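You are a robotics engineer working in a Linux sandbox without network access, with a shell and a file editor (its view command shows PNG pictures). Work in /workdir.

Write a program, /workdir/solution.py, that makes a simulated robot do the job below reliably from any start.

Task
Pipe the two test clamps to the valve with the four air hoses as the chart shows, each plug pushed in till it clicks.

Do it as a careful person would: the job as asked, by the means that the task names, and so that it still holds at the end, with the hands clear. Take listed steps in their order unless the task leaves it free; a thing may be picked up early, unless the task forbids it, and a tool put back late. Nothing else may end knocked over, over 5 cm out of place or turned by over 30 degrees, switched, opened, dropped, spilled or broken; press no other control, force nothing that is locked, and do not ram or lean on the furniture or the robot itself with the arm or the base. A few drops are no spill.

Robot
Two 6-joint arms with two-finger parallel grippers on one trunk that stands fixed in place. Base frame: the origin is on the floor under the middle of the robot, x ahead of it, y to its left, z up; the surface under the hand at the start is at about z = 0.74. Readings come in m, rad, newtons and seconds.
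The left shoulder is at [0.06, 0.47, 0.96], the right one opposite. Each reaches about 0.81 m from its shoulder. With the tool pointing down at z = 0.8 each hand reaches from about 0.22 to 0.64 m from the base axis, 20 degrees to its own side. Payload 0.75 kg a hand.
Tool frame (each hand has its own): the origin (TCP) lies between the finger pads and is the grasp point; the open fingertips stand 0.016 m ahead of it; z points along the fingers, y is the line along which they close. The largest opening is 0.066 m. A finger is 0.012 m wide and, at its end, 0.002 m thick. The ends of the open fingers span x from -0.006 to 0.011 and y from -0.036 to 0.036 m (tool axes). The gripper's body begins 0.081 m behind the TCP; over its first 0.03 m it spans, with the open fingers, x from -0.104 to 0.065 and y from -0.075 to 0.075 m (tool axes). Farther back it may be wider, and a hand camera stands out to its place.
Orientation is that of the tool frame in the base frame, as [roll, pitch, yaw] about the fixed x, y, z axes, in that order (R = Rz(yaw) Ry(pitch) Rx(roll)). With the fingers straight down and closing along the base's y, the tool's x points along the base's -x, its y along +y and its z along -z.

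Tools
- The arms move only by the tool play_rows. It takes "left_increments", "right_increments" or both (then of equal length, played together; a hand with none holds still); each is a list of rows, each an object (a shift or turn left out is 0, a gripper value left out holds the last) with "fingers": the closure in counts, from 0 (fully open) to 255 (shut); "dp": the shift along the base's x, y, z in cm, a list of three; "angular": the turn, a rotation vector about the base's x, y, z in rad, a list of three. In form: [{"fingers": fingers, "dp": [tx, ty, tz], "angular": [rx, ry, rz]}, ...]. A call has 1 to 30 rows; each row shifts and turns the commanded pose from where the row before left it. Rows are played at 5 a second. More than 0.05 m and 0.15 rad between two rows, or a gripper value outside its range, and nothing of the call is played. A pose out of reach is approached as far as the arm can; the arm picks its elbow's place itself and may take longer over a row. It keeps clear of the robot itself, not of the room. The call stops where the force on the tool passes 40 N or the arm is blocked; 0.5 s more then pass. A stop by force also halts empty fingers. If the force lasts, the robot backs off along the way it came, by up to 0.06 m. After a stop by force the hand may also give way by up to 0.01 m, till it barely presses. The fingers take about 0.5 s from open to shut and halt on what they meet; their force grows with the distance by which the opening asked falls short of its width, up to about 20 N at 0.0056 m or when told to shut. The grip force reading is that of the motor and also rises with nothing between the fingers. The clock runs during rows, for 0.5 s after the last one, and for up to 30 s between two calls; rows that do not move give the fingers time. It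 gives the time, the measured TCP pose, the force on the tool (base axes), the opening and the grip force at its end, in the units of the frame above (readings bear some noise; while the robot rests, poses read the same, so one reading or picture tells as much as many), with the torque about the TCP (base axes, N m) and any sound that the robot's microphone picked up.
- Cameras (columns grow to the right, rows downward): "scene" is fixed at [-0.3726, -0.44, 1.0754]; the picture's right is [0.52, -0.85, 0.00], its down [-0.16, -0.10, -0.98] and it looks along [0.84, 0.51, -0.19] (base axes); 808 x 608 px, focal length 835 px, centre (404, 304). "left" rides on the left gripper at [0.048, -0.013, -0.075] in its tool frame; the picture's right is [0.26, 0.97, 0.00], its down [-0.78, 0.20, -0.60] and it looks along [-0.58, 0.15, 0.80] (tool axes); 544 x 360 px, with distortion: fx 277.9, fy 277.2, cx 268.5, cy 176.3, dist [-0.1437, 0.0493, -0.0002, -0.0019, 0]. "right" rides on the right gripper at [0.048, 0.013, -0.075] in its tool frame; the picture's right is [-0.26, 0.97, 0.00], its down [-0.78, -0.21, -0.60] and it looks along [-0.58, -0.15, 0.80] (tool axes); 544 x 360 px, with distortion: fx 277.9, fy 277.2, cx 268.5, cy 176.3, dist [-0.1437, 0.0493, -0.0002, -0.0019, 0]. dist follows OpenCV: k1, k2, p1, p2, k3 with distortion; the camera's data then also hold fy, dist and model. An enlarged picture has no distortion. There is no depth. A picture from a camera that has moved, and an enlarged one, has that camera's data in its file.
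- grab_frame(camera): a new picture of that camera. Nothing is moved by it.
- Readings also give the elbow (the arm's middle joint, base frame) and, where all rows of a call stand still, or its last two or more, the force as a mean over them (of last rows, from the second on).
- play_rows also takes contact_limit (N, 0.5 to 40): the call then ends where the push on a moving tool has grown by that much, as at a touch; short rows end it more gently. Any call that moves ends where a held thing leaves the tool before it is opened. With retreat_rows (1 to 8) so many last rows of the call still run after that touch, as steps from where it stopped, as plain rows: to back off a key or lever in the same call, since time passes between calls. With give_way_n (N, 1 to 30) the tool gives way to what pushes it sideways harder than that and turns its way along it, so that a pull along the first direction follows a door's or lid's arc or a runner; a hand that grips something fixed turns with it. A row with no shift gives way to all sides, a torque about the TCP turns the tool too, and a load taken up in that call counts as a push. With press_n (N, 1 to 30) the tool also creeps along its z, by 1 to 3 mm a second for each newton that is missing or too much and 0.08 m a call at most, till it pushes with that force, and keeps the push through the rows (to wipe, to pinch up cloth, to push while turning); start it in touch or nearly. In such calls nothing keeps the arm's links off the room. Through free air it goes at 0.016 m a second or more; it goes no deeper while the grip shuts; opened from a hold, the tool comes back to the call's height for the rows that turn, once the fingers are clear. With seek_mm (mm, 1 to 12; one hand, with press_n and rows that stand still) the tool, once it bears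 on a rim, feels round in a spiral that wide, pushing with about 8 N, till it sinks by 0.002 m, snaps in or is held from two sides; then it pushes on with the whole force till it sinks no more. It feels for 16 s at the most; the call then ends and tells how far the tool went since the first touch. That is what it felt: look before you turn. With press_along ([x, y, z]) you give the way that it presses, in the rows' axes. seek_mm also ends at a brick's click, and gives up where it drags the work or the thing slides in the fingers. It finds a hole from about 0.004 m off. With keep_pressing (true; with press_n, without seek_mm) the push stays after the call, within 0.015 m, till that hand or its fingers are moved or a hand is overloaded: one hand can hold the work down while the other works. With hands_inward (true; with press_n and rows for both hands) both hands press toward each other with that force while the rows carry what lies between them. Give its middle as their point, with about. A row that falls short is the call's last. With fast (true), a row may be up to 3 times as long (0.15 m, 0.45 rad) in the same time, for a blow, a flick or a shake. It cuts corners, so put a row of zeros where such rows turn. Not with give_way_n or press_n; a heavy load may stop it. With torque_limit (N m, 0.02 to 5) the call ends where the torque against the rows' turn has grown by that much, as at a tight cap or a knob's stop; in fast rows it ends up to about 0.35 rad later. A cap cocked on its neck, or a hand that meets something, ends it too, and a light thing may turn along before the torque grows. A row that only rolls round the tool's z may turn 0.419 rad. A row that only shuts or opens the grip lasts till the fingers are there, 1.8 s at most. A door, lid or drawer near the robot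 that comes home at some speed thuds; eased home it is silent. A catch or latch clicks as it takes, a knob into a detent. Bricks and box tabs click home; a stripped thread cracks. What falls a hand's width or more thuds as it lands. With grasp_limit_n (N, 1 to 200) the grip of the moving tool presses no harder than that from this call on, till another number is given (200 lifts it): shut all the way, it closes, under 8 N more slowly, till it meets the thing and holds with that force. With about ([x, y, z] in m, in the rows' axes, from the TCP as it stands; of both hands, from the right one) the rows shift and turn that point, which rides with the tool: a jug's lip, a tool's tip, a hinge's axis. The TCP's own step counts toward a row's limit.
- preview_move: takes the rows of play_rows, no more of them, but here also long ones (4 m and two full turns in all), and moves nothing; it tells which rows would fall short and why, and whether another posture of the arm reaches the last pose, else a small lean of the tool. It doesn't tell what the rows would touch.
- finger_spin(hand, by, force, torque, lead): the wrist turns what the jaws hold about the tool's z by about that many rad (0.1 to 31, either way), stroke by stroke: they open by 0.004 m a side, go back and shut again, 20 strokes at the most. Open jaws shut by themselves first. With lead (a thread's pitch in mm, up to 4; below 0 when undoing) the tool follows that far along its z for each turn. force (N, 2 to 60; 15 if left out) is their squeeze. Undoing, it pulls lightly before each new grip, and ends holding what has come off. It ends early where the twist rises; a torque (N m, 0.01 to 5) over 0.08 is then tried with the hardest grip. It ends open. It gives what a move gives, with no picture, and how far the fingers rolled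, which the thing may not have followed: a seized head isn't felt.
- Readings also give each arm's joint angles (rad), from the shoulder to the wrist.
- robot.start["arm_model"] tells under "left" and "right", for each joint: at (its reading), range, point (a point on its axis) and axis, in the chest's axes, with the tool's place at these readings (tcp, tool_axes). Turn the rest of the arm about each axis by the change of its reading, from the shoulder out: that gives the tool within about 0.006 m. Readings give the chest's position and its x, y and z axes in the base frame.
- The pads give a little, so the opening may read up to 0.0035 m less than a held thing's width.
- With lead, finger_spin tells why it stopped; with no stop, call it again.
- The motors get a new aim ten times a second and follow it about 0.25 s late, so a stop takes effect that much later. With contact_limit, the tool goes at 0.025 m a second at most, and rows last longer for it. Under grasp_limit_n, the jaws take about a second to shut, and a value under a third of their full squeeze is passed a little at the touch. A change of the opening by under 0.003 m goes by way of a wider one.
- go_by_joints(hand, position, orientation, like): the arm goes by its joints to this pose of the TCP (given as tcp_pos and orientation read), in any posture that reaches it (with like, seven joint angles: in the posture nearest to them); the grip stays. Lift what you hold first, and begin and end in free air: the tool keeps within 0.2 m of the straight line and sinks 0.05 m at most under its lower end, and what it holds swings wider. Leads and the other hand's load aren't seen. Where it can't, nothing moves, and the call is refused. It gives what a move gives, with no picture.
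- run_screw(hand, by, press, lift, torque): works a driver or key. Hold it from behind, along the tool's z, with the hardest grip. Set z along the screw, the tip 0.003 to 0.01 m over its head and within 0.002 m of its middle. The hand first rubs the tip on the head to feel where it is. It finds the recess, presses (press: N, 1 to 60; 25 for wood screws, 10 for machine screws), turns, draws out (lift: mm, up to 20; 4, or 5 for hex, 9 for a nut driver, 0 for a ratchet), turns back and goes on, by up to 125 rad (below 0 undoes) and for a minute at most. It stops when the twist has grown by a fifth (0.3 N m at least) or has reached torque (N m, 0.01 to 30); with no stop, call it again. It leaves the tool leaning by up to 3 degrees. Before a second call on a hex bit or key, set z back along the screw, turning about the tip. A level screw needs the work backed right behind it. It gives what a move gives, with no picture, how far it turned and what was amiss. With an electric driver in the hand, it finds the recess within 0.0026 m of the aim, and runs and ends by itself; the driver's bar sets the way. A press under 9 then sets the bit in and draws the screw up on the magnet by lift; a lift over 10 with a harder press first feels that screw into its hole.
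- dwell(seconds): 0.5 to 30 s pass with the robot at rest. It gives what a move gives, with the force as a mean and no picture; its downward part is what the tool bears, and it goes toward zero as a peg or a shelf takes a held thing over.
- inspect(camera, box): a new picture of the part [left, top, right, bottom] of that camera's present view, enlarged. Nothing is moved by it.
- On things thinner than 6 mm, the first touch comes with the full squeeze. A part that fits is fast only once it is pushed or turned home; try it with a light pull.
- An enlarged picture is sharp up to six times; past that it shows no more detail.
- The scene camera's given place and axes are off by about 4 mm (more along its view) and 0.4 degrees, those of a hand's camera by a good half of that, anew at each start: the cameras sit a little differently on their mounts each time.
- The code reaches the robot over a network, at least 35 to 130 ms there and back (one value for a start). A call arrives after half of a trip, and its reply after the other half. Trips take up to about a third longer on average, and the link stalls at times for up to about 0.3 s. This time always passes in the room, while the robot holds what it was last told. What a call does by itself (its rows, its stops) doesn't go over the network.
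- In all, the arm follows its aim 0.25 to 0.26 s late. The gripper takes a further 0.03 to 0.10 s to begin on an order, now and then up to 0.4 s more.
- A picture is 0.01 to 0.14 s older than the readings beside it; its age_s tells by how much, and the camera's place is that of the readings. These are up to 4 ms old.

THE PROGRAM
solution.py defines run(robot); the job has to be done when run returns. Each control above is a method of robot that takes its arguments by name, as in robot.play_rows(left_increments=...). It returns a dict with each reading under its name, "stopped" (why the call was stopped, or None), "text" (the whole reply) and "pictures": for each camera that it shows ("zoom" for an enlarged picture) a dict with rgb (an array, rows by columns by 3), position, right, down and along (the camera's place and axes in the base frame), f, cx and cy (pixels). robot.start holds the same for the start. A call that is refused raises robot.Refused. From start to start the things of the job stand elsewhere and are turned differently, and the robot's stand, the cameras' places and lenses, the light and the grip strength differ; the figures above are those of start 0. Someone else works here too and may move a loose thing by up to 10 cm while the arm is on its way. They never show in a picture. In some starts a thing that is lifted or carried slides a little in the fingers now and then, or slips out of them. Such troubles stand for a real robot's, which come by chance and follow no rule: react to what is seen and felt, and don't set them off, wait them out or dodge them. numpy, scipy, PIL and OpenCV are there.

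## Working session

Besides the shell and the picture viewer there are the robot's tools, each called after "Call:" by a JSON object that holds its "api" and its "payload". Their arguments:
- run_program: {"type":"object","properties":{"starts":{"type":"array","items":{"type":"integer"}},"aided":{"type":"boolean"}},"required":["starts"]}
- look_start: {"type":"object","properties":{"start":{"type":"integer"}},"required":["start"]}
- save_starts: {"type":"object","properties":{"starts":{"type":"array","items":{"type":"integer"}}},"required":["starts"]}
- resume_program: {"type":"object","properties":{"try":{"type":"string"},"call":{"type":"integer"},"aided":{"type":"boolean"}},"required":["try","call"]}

Start 0 reads:
time: 0.0
left_tcp_pos: [0.3679, 0.1998, 1.0311]
left_orientation: [3.135, -0.007, 3.141]
left_contact_force: [0.5, 0.1, 0.4]
left_moment: [0.0, 0.02, -0.04]
left_finger_gap: 0.0659
left_gripper_force: 0.0
left_joint angles: [0.721, 0.178, 0.0, 1.438, 0.0, 1.534, 0.719]
left_elbow: [0.1439, 0.3961, 1.2449]
right_tcp_pos: [0.3197, -0.1523, 1.0459]
right_orientation: [-3.133, -0.007, -3.14]
right_contact_force: [0.7, -0.6, -0.6]
right_moment: [0.02, 0.01, -0.03]
right_finger_gap: 0.0659
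right_gripper_force: 0.1
right_joint angles: [0.885, 0.182, 0.0, 1.386, 0.0, 1.587, 0.883]
right_elbow: [0.131, -0.3832, 1.2439]
chest position: [0.0001, 0.0, 0.9601]
chest axes: [[1.0, 0.0, 0.0], [0.0, 1.0, 0.0], [0.0, 0.0, 1.0]]
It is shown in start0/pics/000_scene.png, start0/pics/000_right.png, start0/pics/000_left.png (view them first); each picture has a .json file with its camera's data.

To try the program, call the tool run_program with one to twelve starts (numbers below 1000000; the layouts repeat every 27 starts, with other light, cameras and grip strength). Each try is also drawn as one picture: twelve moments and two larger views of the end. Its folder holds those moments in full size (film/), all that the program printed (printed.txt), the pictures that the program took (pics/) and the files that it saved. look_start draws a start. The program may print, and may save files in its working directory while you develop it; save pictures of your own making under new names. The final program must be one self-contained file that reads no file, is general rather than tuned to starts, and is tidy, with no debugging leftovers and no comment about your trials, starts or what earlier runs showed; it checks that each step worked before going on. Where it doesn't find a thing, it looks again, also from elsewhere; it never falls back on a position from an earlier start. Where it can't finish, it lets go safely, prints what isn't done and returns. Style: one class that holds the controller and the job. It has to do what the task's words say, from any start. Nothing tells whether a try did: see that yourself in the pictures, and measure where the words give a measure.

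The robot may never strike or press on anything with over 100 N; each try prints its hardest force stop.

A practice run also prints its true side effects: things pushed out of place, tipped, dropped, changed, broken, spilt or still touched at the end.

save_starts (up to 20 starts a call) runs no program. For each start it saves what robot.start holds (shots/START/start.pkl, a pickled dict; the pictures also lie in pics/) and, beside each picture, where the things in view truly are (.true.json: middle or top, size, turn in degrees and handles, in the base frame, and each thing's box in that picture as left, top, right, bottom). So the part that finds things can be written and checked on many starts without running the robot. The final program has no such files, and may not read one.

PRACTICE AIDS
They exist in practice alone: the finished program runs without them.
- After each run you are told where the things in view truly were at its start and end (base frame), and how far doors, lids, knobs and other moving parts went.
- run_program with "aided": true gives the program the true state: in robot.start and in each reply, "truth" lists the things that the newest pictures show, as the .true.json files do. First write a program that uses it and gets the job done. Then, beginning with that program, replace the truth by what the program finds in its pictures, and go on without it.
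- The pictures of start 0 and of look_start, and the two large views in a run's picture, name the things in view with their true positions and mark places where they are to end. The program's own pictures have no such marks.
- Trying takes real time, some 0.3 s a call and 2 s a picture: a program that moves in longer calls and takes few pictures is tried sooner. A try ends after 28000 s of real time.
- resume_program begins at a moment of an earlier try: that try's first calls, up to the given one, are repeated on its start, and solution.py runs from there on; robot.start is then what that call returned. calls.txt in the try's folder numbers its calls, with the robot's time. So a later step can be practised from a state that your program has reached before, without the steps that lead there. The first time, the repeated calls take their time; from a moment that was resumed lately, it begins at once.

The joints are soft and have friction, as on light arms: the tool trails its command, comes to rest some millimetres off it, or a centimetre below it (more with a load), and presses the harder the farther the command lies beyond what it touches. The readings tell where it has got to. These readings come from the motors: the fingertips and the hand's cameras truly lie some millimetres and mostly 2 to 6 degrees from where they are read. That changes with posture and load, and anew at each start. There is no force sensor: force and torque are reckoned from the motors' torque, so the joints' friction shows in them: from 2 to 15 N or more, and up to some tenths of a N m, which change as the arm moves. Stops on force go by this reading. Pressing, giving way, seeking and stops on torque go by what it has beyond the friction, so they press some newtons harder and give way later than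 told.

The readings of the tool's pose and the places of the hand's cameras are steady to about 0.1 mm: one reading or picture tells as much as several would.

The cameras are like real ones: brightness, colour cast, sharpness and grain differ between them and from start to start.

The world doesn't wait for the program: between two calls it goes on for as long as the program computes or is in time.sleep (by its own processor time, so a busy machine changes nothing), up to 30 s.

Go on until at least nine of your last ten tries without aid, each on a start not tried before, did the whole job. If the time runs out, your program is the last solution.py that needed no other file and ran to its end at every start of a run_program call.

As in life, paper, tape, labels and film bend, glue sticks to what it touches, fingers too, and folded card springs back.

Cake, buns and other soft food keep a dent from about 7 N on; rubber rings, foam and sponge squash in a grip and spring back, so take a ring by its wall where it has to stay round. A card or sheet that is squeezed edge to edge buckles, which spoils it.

```bash
cd /workdir; ls -laR . | head -50; cat start0/pics/*.json; nproc; free -g; python3 -c "import cv2, scipy, numpy; print(cv2.__version__, scipy.__version__, numpy.__version__)"
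```

```text
.:
total 16
drwxr-xr-x  4 agent agent 4096 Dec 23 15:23 .
drwxr-xr-x 22 root  root  4096 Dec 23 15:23 ..
drwxr-xr-x  2 agent agent 4096 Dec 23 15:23 pics
drwxr-xr-x  3 agent agent 4096 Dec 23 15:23 start0

./pics:
total 8
drwxr-xr-x 2 agent agent 4096 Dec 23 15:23 .
drwxr-xr-x 4 agent agent 4096 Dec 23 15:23 ..

./start0:
total 12
drwxr-xr-x 3 agent agent 4096 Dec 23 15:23 .
drwxr-xr-x 4 agent agent 4096 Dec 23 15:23 ..
drwxr-xr-x 2 agent agent 4096 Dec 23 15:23 pics

./start0/pics:
total 1204
drwxr-xr-x 2 agent agent   4096 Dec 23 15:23 .
drwxr-xr-x 3 agent agent   4096 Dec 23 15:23 ..
-rw-r--r-- 1 agent agent    278 Jan  1  1970 000_left.json
-rw-r--r-- 1 agent agent 266458 Jan  1  1970 000_left.png
-rw-r--r-- 1 agent agent    279 Jan  1  1970 000_right.json
-rw-r--r-- 1 agent agent 253051 Jan  1  1970 000_right.png
-rw-r--r-- 1 agent agent    197 Jan  1  1970 000_scene.json
-rw-r--r-- 1 agent agent 685238 Jan  1  1970 000_scene.png
{"position": [0.3212, 0.1863, 1.1069], "right": [-0.2534, 0.9674, 0.0086], "down": [0.7803, 0.1992, 0.5928], "along": [0.5717, 0.1569, -0.8053], "f": 277.9, "cx": 268.5, "cy": 176.3, "fy": 277.2, "dist": [-0.1437, 0.0493, -0.0002, -0.0019, 0], "model": "radial", "age_s": 0.097}{"position": [0.2729, -0.1388, 1.12], "right": [0.2562, 0.9666, -0.0107], "down": [0.7803, -0.2003, 0.5924], "along": [0.5705, -0.1602, -0.8055], "f": 277.9, "cx": 268.5, "cy": 176.3, "fy": 277.2, "dist": [-0.1437, 0.0493, -0.0002, -0.0019, 0], "model": "radial", "age_s": 0.083}{"position": [-0.3726, -0.44, 1.0754], "right": [0.5211, -0.8535, 0.0], "down": [-0.1584, -0.0967, -0.9826], "along": [0.8387, 0.512, -0.1856], "f": 835.2, "cx": 404.0, "cy": 304.0, "age_s": 0.098}2
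               total        used        free      shared  buff/cache   available
Mem:               3           0           3           0           0           3
Swap:              0           0           0
4.12.0 1.16.1 2.3.5
```

View /workdir/start0/pics/000_scene.png

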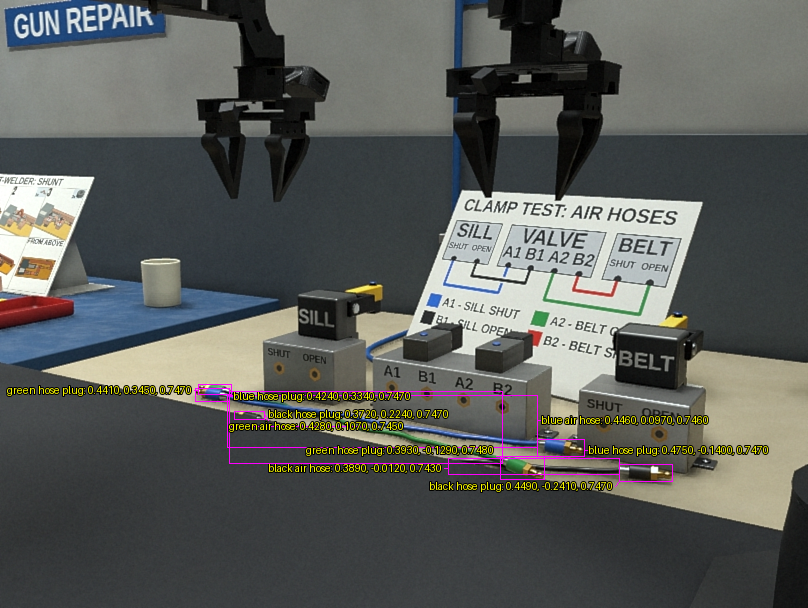

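View /workdir/start0/pics/000_right.png

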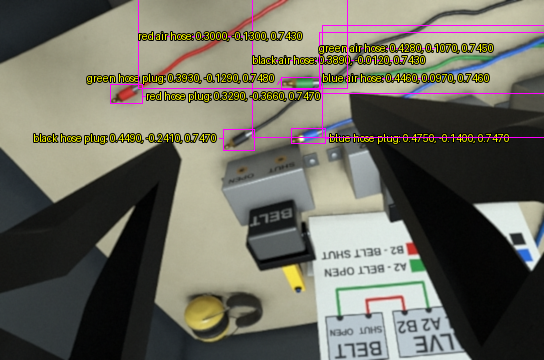

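View /workdir/start0/pics/000_left.png

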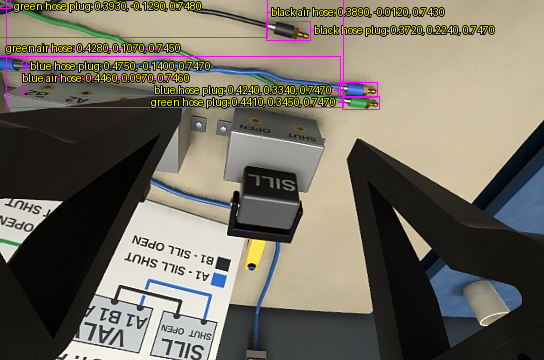

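Call:
{"api": "save_starts", "payload": {"starts": [0,1,2,3,4,5,6,7,8,9,10,11,12,13,14,15,16,17,18,19]}}

```text
shots/0: start.pkl, pics/000_scene.true.json, pics/000_right.true.json, pics/000_left.true.json
shots/1: start.pkl, pics/000_scene.true.json, pics/000_right.true.json, pics/000_left.true.json
shots/2: start.pkl, pics/000_scene.true.json, pics/000_right.true.json, pics/000_left.true.json
shots/3: start.pkl, pics/000_scene.true.json, pics/000_right.true.json, pics/000_left.true.json
shots/4: start.pkl, pics/000_scene.true.json, pics/000_right.true.json, pics/000_left.true.json
shots/5: start.pkl, pics/000_scene.true.json, pics/000_right.true.json, pics/000_left.true.json
shots/6: start.pkl, pics/000_scene.true.json, pics/000_right.true.json, pics/000_left.true.json
shots/7: start.pkl, pics/000_scene.true.json, pics/000_right.true.json, pics/000_left.true.json
shots/8: start.pkl, pics/000_scene.true.json, pics/000_right.true.json, pics/000_left.true.json
shots/9: start.pkl, pics/000_scene.true.json, pics/000_right.true.json, pics/000_left.true.json
shots/10: start.pkl, pics/000_scene.true.json, pics/000_right.true.json, pics/000_left.true.json
shots/11: start.pkl, pics/000_scene.true.json, pics/000_right.true.json, pics/000_left.true.json
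shots/12: start.pkl, pics/000_scene.true.json, pics/000_right.true.json, pics/000_left.true.json
shots/13: start.pkl, pics/000_scene.true.json, pics/000_right.true.json, pics/000_left.true.json
shots/14: start.pkl, pics/000_scene.true.json, pics/000_right.true.json, pics/000_left.true.json
shots/15: start.pkl, pics/000_scene.true.json, pics/000_right.true.json, pics/000_left.true.json
shots/16: start.pkl, pics/000_scene.true.json, pics/000_right.true.json, pics/000_left.true.json
shots/17: start.pkl, pics/000_scene.true.json, pics/000_right.true.json, pics/000_left.true.json
shots/18: start.pkl, pics/000_scene.true.json, pics/000_right.true.json, pics/000_left.true.json
shots/19: start.pkl, pics/000_scene.true.json, pics/000_right.true.json, pics/000_left.true.json
```

Call:
{"api": "look_start", "payload": {"start": 1}}

```text
time: 0.0
left_tcp_pos: [0.2602, 0.1282, 1.0739]
left_orientation: [3.133, -0.005, -3.141]
left_contact_force: [-0.2, -0.5, -0.2]
left_moment: [-0.01, -0.02, 0.01]
left_finger_gap: 0.066
left_gripper_force: 0.1
left_joint angles: [1.04, 0.134, 0.0, 1.354, 0.0, 1.663, 1.04]
left_elbow: [0.1098, 0.384, 1.249]
right_tcp_pos: [0.2831, -0.0638, 1.0685]
right_orientation: [-3.131, -0.006, -3.14]
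right_contact_force: [0.5, -0.6, 0.2]
right_moment: [0.02, -0.01, 0.02]
right_finger_gap: 0.066
right_gripper_force: 0.1
right_joint angles: [1.068, 0.396, 0.0, 0.993, 0.0, 1.766, 1.066]
right_elbow: [0.142, -0.32, 1.2142]
chest position: [-0.0001, 0.0001, 0.9598]
chest axes: [[1.0, 0.0004, 0.0], [-0.0004, 1.0, 0.0], [0.0, 0.0, 1.0]]
pictures: runs/002_start1/pics/000_scene.png, runs/002_start1/pics/000_right.png, runs/002_start1/pics/000_left.png
```

Call:
{"api": "save_starts", "payload": {"starts": [20,21,22,23,24,25,26,27,28,29,30,31,32,33,34,35,36,37,38,39]}}

```text
shots/20: start.pkl, pics/000_scene.true.json, pics/000_right.true.json, pics/000_left.true.json
shots/21: start.pkl, pics/000_scene.true.json, pics/000_right.true.json, pics/000_left.true.json
shots/22: start.pkl, pics/000_scene.true.json, pics/000_right.true.json, pics/000_left.true.json
shots/23: start.pkl, pics/000_scene.true.json, pics/000_right.true.json, pics/000_left.true.json
shots/24: start.pkl, pics/000_scene.true.json, pics/000_right.true.json, pics/000_left.true.json
shots/25: start.pkl, pics/000_scene.true.json, pics/000_right.true.json, pics/000_left.true.json
shots/26: start.pkl, pics/000_scene.true.json, pics/000_right.true.json, pics/000_left.true.json
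shots/27: start.pkl, pics/000_scene.true.json, pics/000_right.true.json, pics/000_left.true.json
shots/28: start.pkl, pics/000_scene.true.json, pics/000_right.true.json, pics/000_left.true.json
shots/29: start.pkl, pics/000_scene.true.json, pics/000_right.true.json, pics/000_left.true.json
shots/30: start.pkl, pics/000_scene.true.json, pics/000_right.true.json, pics/000_left.true.json
shots/31: start.pkl, pics/000_scene.true.json, pics/000_right.true.json, pics/000_left.true.json
shots/32: start.pkl, pics/000_scene.true.json, pics/000_right.true.json, pics/000_left.true.json
shots/33: start.pkl, pics/000_scene.true.json, pics/000_right.true.json, pics/000_left.true.json
shots/34: start.pkl, pics/000_scene.true.json, pics/000_right.true.json, pics/000_left.true.json
shots/35: start.pkl, pics/000_scene.true.json, pics/000_right.true.json, pics/000_left.true.json
shots/36: start.pkl, pics/000_scene.true.json, pics/000_right.true.json, pics/000_left.true.json
shots/37: start.pkl, pics/000_scene.true.json, pics/000_right.true.json, pics/000_left.true.json
shots/38: start.pkl, pics/000_scene.true.json, pics/000_right.true.json, pics/000_left.true.json
shots/39: start.pkl, pics/000_scene.true.json, pics/000_right.true.json, pics/000_left.true.json
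```

```bash
cd /workdir; ls shots/0 shots/0/pics; for f in shots/0/pics/*.true.json; do echo $f; cat $f; echo; done; python3 -c "
import pickle
d=pickle.load(open('shots/0/start.pkl','rb'))
for k,v in d.items():
    if k=='pictures':
        for c,p in v.items(): print(c,{a:(b if a!='rgb' else b.shape) for a,b in p.items()})
    else: print(k,repr(v))
"
```

```text
shots/0:
pics
start.pkl

shots/0/pics:
000_left.json
000_left.png
000_left.true.json
000_right.json
000_right.png
000_right.true.json
000_scene.json
000_scene.png
000_scene.true.json
shots/0/pics/000_left.true.json
{"time_s": 0.0, "things": [{"name": "blue air hose", "centre": [0.446, 0.097, 0.746], "corners": [[0.427, 0.31, 0.747], [0.473, -0.116, 0.747], [0.473, -0.116, 0.747], [0.427, 0.31, 0.747]], "top_z": 0.749, "box": [22, 56, 340, 95]}, {"name": "blue hose plug", "centre": [0.424, 0.334, 0.747], "size": [0.015, 0.015, 0.052], "yaw": 7.0, "tilt": 90, "foot_top_z": [0.739, 0.756], "box": [338, 82, 377, 97]}, {"name": "blue hose plug", "centre": [0.475, -0.14, 0.747], "size": [0.015, 0.015, 0.052], "yaw": -176.0, "tilt": 90, "foot_top_z": [0.739, 0.756], "box": [-17, 56, 26, 71]}, {"name": "black air hose", "centre": [0.389, -0.012, 0.743], "corners": [[0.371, 0.2, 0.747], [0.443, -0.218, 0.747], [0.443, -0.218, 0.747], [0.371, 0.2, 0.747]], "top_z": 0.747, "box": [-19, -17, 267, 37]}, {"name": "black hose plug", "centre": [0.372, 0.224, 0.747], "size": [0.015, 0.015, 0.052], "yaw": -2.0, "tilt": 90, "foot_top_z": [0.74, 0.755], "box": [266, 21, 310, 40]}, {"name": "black hose plug", "centre": [0.449, -0.241, 0.747], "size": [0.015, 0.015, 0.052], "yaw": -166.0, "tilt": 90, "foot_top_z": [0.74, 0.755]}, {"name": "green air hose", "centre": [0.428, 0.107, 0.745], "corners": [[0.399, -0.105, 0.75], [0.399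, -0.105, 0.75], [0.443, 0.321, 0.747], [0.443, 0.321, 0.747]], "top_z": 0.75, "box": [6, -6, 343, 107]}, {"name": "green hose plug", "centre": [0.441, 0.345, 0.747], "size": [0.015, 0.015, 0.052], "yaw": 5.0, "tilt": 90, "foot_top_z": [0.74, 0.755], "box": [342, 96, 379, 109]}, {"name": "green hose plug", "centre": [0.393, -0.129, 0.748], "size": [0.015, 0.015, 0.052], "yaw": 166.0, "tilt": 86, "foot_top_z": [0.739, 0.758], "box": [-20, -12, 10, 8]}, {"name": "red air hose", "centre": [0.3, -0.13, 0.743], "corners": [[0.283, 0.084, 0.747], [0.326, -0.342, 0.747], [0.326, -0.342, 0.747], [0.283, 0.084, 0.747]], "top_z": 0.747}, {"name": "red hose plug", "centre": [0.329, -0.366, 0.747], "size": [0.015, 0.015, 0.052], "yaw": -174.0, "tilt": 90, "foot_top_z": [0.74, 0.755]}]}
shots/0/pics/000_right.true.json
{"time_s": 0.0, "things": [{"name": "blue air hose", "centre": [0.446, 0.097, 0.746], "corners": [[0.427, 0.31, 0.747], [0.473, -0.116, 0.747], [0.473, -0.116, 0.747], [0.427, 0.31, 0.747]], "top_z": 0.749, "box": [322, 25, 550, 137]}, {"name": "blue hose plug", "centre": [0.424, 0.334, 0.747], "size": [0.015, 0.015, 0.052], "yaw": 7.0, "tilt": 90, "foot_top_z": [0.739, 0.756]}, {"name": "blue hose plug", "centre": [0.475, -0.14, 0.747], "size": [0.015, 0.015, 0.052], "yaw": -176.0, "tilt": 90, "foot_top_z": [0.739, 0.756], "box": [291, 128, 325, 143]}, {"name": "black air hose", "centre": [0.389, -0.012, 0.743], "corners": [[0.371, 0.2, 0.747], [0.443, -0.218, 0.747], [0.443, -0.218, 0.747], [0.371, 0.2, 0.747]], "top_z": 0.747, "box": [252, -18, 552, 137]}, {"name": "black hose plug", "centre": [0.372, 0.224, 0.747], "size": [0.015, 0.015, 0.052], "yaw": -2.0, "tilt": 90, "foot_top_z": [0.74, 0.755]}, {"name": "black hose plug", "centre": [0.449, -0.241, 0.747], "size":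 [0.015, 0.015, 0.052], "yaw": -166.0, "tilt": 90, "foot_top_z": [0.74, 0.755], "box": [223, 129, 254, 150]}, {"name": "green air hose", "centre": [0.428, 0.107, 0.745], "corners": [[0.399, -0.105, 0.75], [0.399, -0.105, 0.75], [0.443, 0.321, 0.747], [0.443, 0.321, 0.747]], "top_z": 0.75, "box": [319, 32, 550, 93]}, {"name": "green hose plug", "centre": [0.441, 0.345, 0.747], "size": [0.015, 0.015, 0.052], "yaw": 5.0, "tilt": 90, "foot_top_z": [0.74, 0.755]}, {"name": "green hose plug", "centre": [0.393, -0.129, 0.748], "size": [0.015, 0.015, 0.052], "yaw": 166.0, "tilt": 86, "foot_top_z": [0.739, 0.758], "box": [281, 77, 320, 89]}, {"name": "red air hose", "centre": [0.3, -0.13, 0.743], "corners": [[0.283, 0.084, 0.747], [0.326, -0.342, 0.747], [0.326, -0.342, 0.747], [0.283, 0.084, 0.747]], "top_z": 0.747, "box": [138, -16, 347, 88]}, {"name": "red hose plug", "centre": [0.329, -0.366, 0.747], "size": [0.015, 0.015, 0.052], "yaw": -174.0, "tilt": 90, "foot_top_z": [0.74, 0.755], "box": [110, 84, 142, 103]}]}
shots/0/pics/000_scene.true.json
{"time_s": 0.0, "things": [{"name": "blue air hose", "centre": [0.446, 0.097, 0.746], "corners": [[0.427, 0.31, 0.747], [0.473, -0.116, 0.747], [0.473, -0.116, 0.747], [0.427, 0.31, 0.747]], "top_z": 0.749, "box": [227, 395, 537, 447]}, {"name": "blue hose plug", "centre": [0.424, 0.334, 0.747], "size": [0.015, 0.015, 0.052], "yaw": 7.0, "tilt": 90, "foot_top_z": [0.739, 0.756], "box": [195, 388, 229, 401]}, {"name": "blue hose plug", "centre": [0.475, -0.14, 0.747], "size": [0.015, 0.015, 0.052], "yaw": -176.0, "tilt": 90, "foot_top_z": [0.739, 0.756], "box": [537, 439, 584, 456]}, {"name": "black air hose", "centre": [0.389, -0.012, 0.743], "corners": [[0.371, 0.2, 0.747], [0.443, -0.218, 0.747], [0.443, -0.218, 0.747], [0.371, 0.2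, 0.747]], "top_z": 0.747, "box": [448, 458, 619, 474]}, {"name": "black hose plug", "centre": [0.372, 0.224, 0.747], "size": [0.015, 0.015, 0.052], "yaw": -2.0, "tilt": 90, "foot_top_z": [0.74, 0.755], "box": [234, 411, 264, 419]}, {"name": "black hose plug", "centre": [0.449, -0.241, 0.747], "size": [0.015, 0.015, 0.052], "yaw": -166.0, "tilt": 90, "foot_top_z": [0.74, 0.755], "box": [619, 464, 672, 481]}, {"name": "green air hose", "centre": [0.428, 0.107, 0.745], "corners": [[0.399, -0.105, 0.75], [0.399, -0.105, 0.75], [0.443, 0.321, 0.747], [0.443, 0.321, 0.747]], "top_z": 0.75, "box": [229, 391, 502, 463]}, {"name": "green hose plug", "centre": [0.441, 0.345, 0.747], "size": [0.015, 0.015, 0.052], "yaw": 5.0, "tilt": 90, "foot_top_z": [0.74, 0.755], "box": [198, 384, 231, 394]}, {"name": "green hose plug", "centre": [0.393, -0.129, 0.748], "size": [0.015, 0.015, 0.052], "yaw": 166.0, "tilt": 86, "foot_top_z": [0.739, 0.758], "box": [500, 456, 544, 479]}, {"name": "red air hose", "centre": [0.3, -0.13, 0.743], "corners": [[0.283, 0.084, 0.747], [0.326, -0.342, 0.747], [0.326, -0.342, 0.747], [0.283, 0.084, 0.747]], "top_z": 0.747}, {"name": "red hose plug", "centre": [0.329, -0.366, 0.747], "size": [0.015, 0.015, 0.052], "yaw": -174.0, "tilt": 90, "foot_top_z": [0.74, 0.755]}]}
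stopped None
text 'time: 0.0\nleft_tcp_pos: [0.3679, 0.1998, 1.0311]\nleft_orientation: [3.135, -0.007, 3.141]\nleft_contact_force: [0.5, 0.1, 0.4]\nleft_moment: [0.0, 0.02, -0.04]\nleft_finger_gap: 0.0659\nleft_gripper_force: 0.0\nleft_joint angles: [0.721, 0.178, 0.0, 1.438, 0.0, 1.534, 0.719]\nleft_elbow: [0.1439, 0.3961, 1.2449]\nright_tcp_pos: [0.3197, -0.1523, 1.0459]\nright_orientation: [-3.133, -0.007, -3.14]\nright_contact_force: [0.7, -0.6, -0.6]\nright_moment: [0.02, 0.01, -0.03]\nright_finger_gap: 0.0659\nright_gripper_force: 0.1\nright_joint angles: [0.885, 0.182, 0.0, 1.386, 0.0, 1.587, 0.883]\nright_elbow: [0.131, -0.3832, 1.2439]\nchest position: [0.0001, 0.0, 0.9601]\nchest axes: [[1.0, 0.0, 0.0], [0.0, 1.0, 0.0], [0.0, 0.0, 1.0]]'
time 0.0
left_tcp_pos [0.3679, 0.1998, 1.0311]
left_orientation [3.135, -0.007, 3.141]
left_contact_force [0.5, 0.1, 0.4]
left_moment [0.0, 0.02, -0.04]
left_finger_gap 0.0659
left_gripper_force 0.0
left_joint angles [0.721, 0.178, 0.0, 1.438, 0.0, 1.534, 0.719]
left_elbow [0.1439, 0.3961, 1.2449]
right_tcp_pos [0.3197, -0.1523, 1.0459]
right_orientation [-3.133, -0.007, -3.14]
right_contact_force [0.7, -0.6, -0.6]
right_moment [0.02, 0.01, -0.03]
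right_finger_gap 0.0659
right_gripper_force 0.1
right_joint angles [0.885, 0.182, 0.0, 1.386, 0.0, 1.587, 0.883]
right_elbow [0.131, -0.3832, 1.2439]
chest position [0.0001, 0.0, 0.9601]
chest axes [[1.0, 0.0, 0.0], [0.0, 1.0, 0.0], [0.0, 0.0, 1.0]]
scene {'position': array([-0.3726, -0.44  ,  1.0754]), 'right': array([ 0.5211, -0.8535,  0.    ]), 'down': array([-0.1584, -0.0967, -0.9826]), 'along': array([ 0.8387,  0.512 , -0.1856]), 'f': 835.2, 'cx': 404.0, 'cy': 304.0, 'age_s': 0.098, 'rgb': (608, 808, 3)}
right {'position': array([ 0.2729, -0.1388,  1.12  ]), 'right': array([ 0.2562,  0.9666, -0.0107]), 'down': array([ 0.7803, -0.2003,  0.5924]), 'along': array([ 0.5705, -0.1602, -0.8055]), 'f': 277.9, 'cx': 268.5, 'cy': 176.3, 'fy': 277.2, 'dist': array([-0.1437,  0.0493, -0.0002, -0.0019,  0.    ]), 'model': 'radial', 'age_s': 0.083, 'rgb': (360, 544, 3)}
left {'position': array([0.3212, 0.1863, 1.1069]), 'right': array([-0.2534,  0.9674,  0.0086]), 'down': array([0.7803, 0.1992, 0.5928]), 'along': array([ 0.5717,  0.1569, -0.8053]), 'f': 277.9, 'cx': 268.5, 'cy': 176.3, 'fy': 277.2, 'dist': array([-0.1437,  0.0493, -0.0002, -0.0019,  0.    ]), 'model': 'radial', 'age_s': 0.097, 'rgb': (360, 544, 3)}
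arm_model {'left': {'at': [0.72047, 0.1782, 0.0, 1.43885, -0.00035, 1.53432, 0.7189], 'range': [[-3.05433, 3.05433], [-1.81514, 1.22173], [0.0, 0.0], [0.03491, 3.10669], [-3.05433, 3.05433], [-1.8326, 2.19911], [-3.05433, 3.05433]], 'point': [[0.06, 0.47, -0.048], [0.06, 0.47, 0.0], [0.06, 0.47, 0.0], [0.144, 0.3963, 0.2847], [0.2941, 0.2645, 0.2755], [0.3692, 0.1986, 0.2708], [0.3685, 0.1993, 0.1661]], 'axis': [[0.0, 0.0, -1.0], [0.6597, 0.7515, 0.0], [0.0, 0.0, 0.0], [0.6597, 0.7515, 0.0], [-0.7507, 0.659, 0.0462], [0.6597, 0.7515, 0.0004], [0.0071, -0.0067, 1.0]], 'slides': [False, False, False, False, False, False, False], 'tcp': [0.3679, 0.1999, 0.0711], 'tool_axes': [[-1.0, 0.0008, 0.0063], [0.0008, 1.0, 0.0067], [-0.0063, 0.0067, -1.0]]}, 'right': {'at': [0.88541, 0.18151, 0.0, 1.38544, 0.00052, 1.58703, 0.88279], 'range': [[-3.05433, 3.05433], [-1.81514, 1.22173], [0.0, 0.0], [0.03491, 3.10669], [-3.05433, 3.05433], [-1.8326, 2.19911], [-3.05433, 3.05433]], 'point': [[0.06, -0.47, -0.0481], [0.06, -0.47, 0.0], [0.06, -0.47, 0.0], [0.1314, -0.3827, 0.2843], [0.2579, -0.2279, 0.2851], [0.3212, -0.1505, 0.2855], [0.3204, -0.1514, 0.1807]], 'axis': [[0.0, 0.0, 1.0], [-0.7742, 0.6329, 0.0], [0.0, 0.0, 0.0], [-0.7742, 0.6329, 0.0], [0.6329, 0.7742, 0.0039], [-0.7742, 0.6329, 0.0005], [-0.0081, -0.0092, -0.9999]], 'slides': [False, False, False, False, False, False, False], 'tcp': [0.3197, -0.1523, 0.0857], 'tool_axes': [[-1.0, -0.0019, 0.0074], [-0.0019, 1.0, -0.0092], [-0.0073, -0.0092, -0.9999]]}}
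```

```bash
cd /workdir; mkdir -p dev tmp; cat > dev/mont.py <<'E'
import sys,cv2,numpy as np
def mont(files,cols,out,scale=1.0,crop=None,labels=None):
    ims=[]
    for i,f in enumerate(files):
        im=cv2.imread(f) if isinstance(f,str) else f
        if crop: im=im[crop[1]:crop[3],crop[0]:crop[2]]
        if scale!=1: im=cv2.resize(im,None,fx=scale,fy=scale,interpolation=cv2.INTER_AREA if scale<1 else cv2.INTER_CUBIC)
        im=im.copy()
        if labels: cv2.putText(im,str(labels[i]),(4,16),0,0.55,(0,255,255),2)
        ims.append(im)
    h=max(i.shape[0] for i in ims);w=max(i.shape[1] for i in ims)
    rows=(len(ims)+cols-1)//cols
    M=np.zeros((rows*h,cols*w,3),np.uint8)
    for k,im in enumerate(ims): M[(k//cols)*h:(k//cols)*h+im.shape[0],(k%cols)*w:(k%cols)*w+im.shape[1]]=im
    cv2.imwrite(out,M)
E
python3 -c "
import sys; sys.path.insert(0,'dev')
from mont import mont
mont([f'shots/{i}/pics/000_scene.png' for i in range(9)],3,'tmp/a.png',0.8,(0,120,808,560),list(range(9)))
mont([f'shots/{i}/pics/000_scene.png' for i in range(9,18)],3,'tmp/b.png',0.8,(0,120,808,560),list(range(9,18)))
mont([f'shots/{i}/pics/000_scene.png' for i in range(18,27)],3,'tmp/c.png',0.8,(0,120,808,560),list(range(18,27)))
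"
```

```text
(no output)
```

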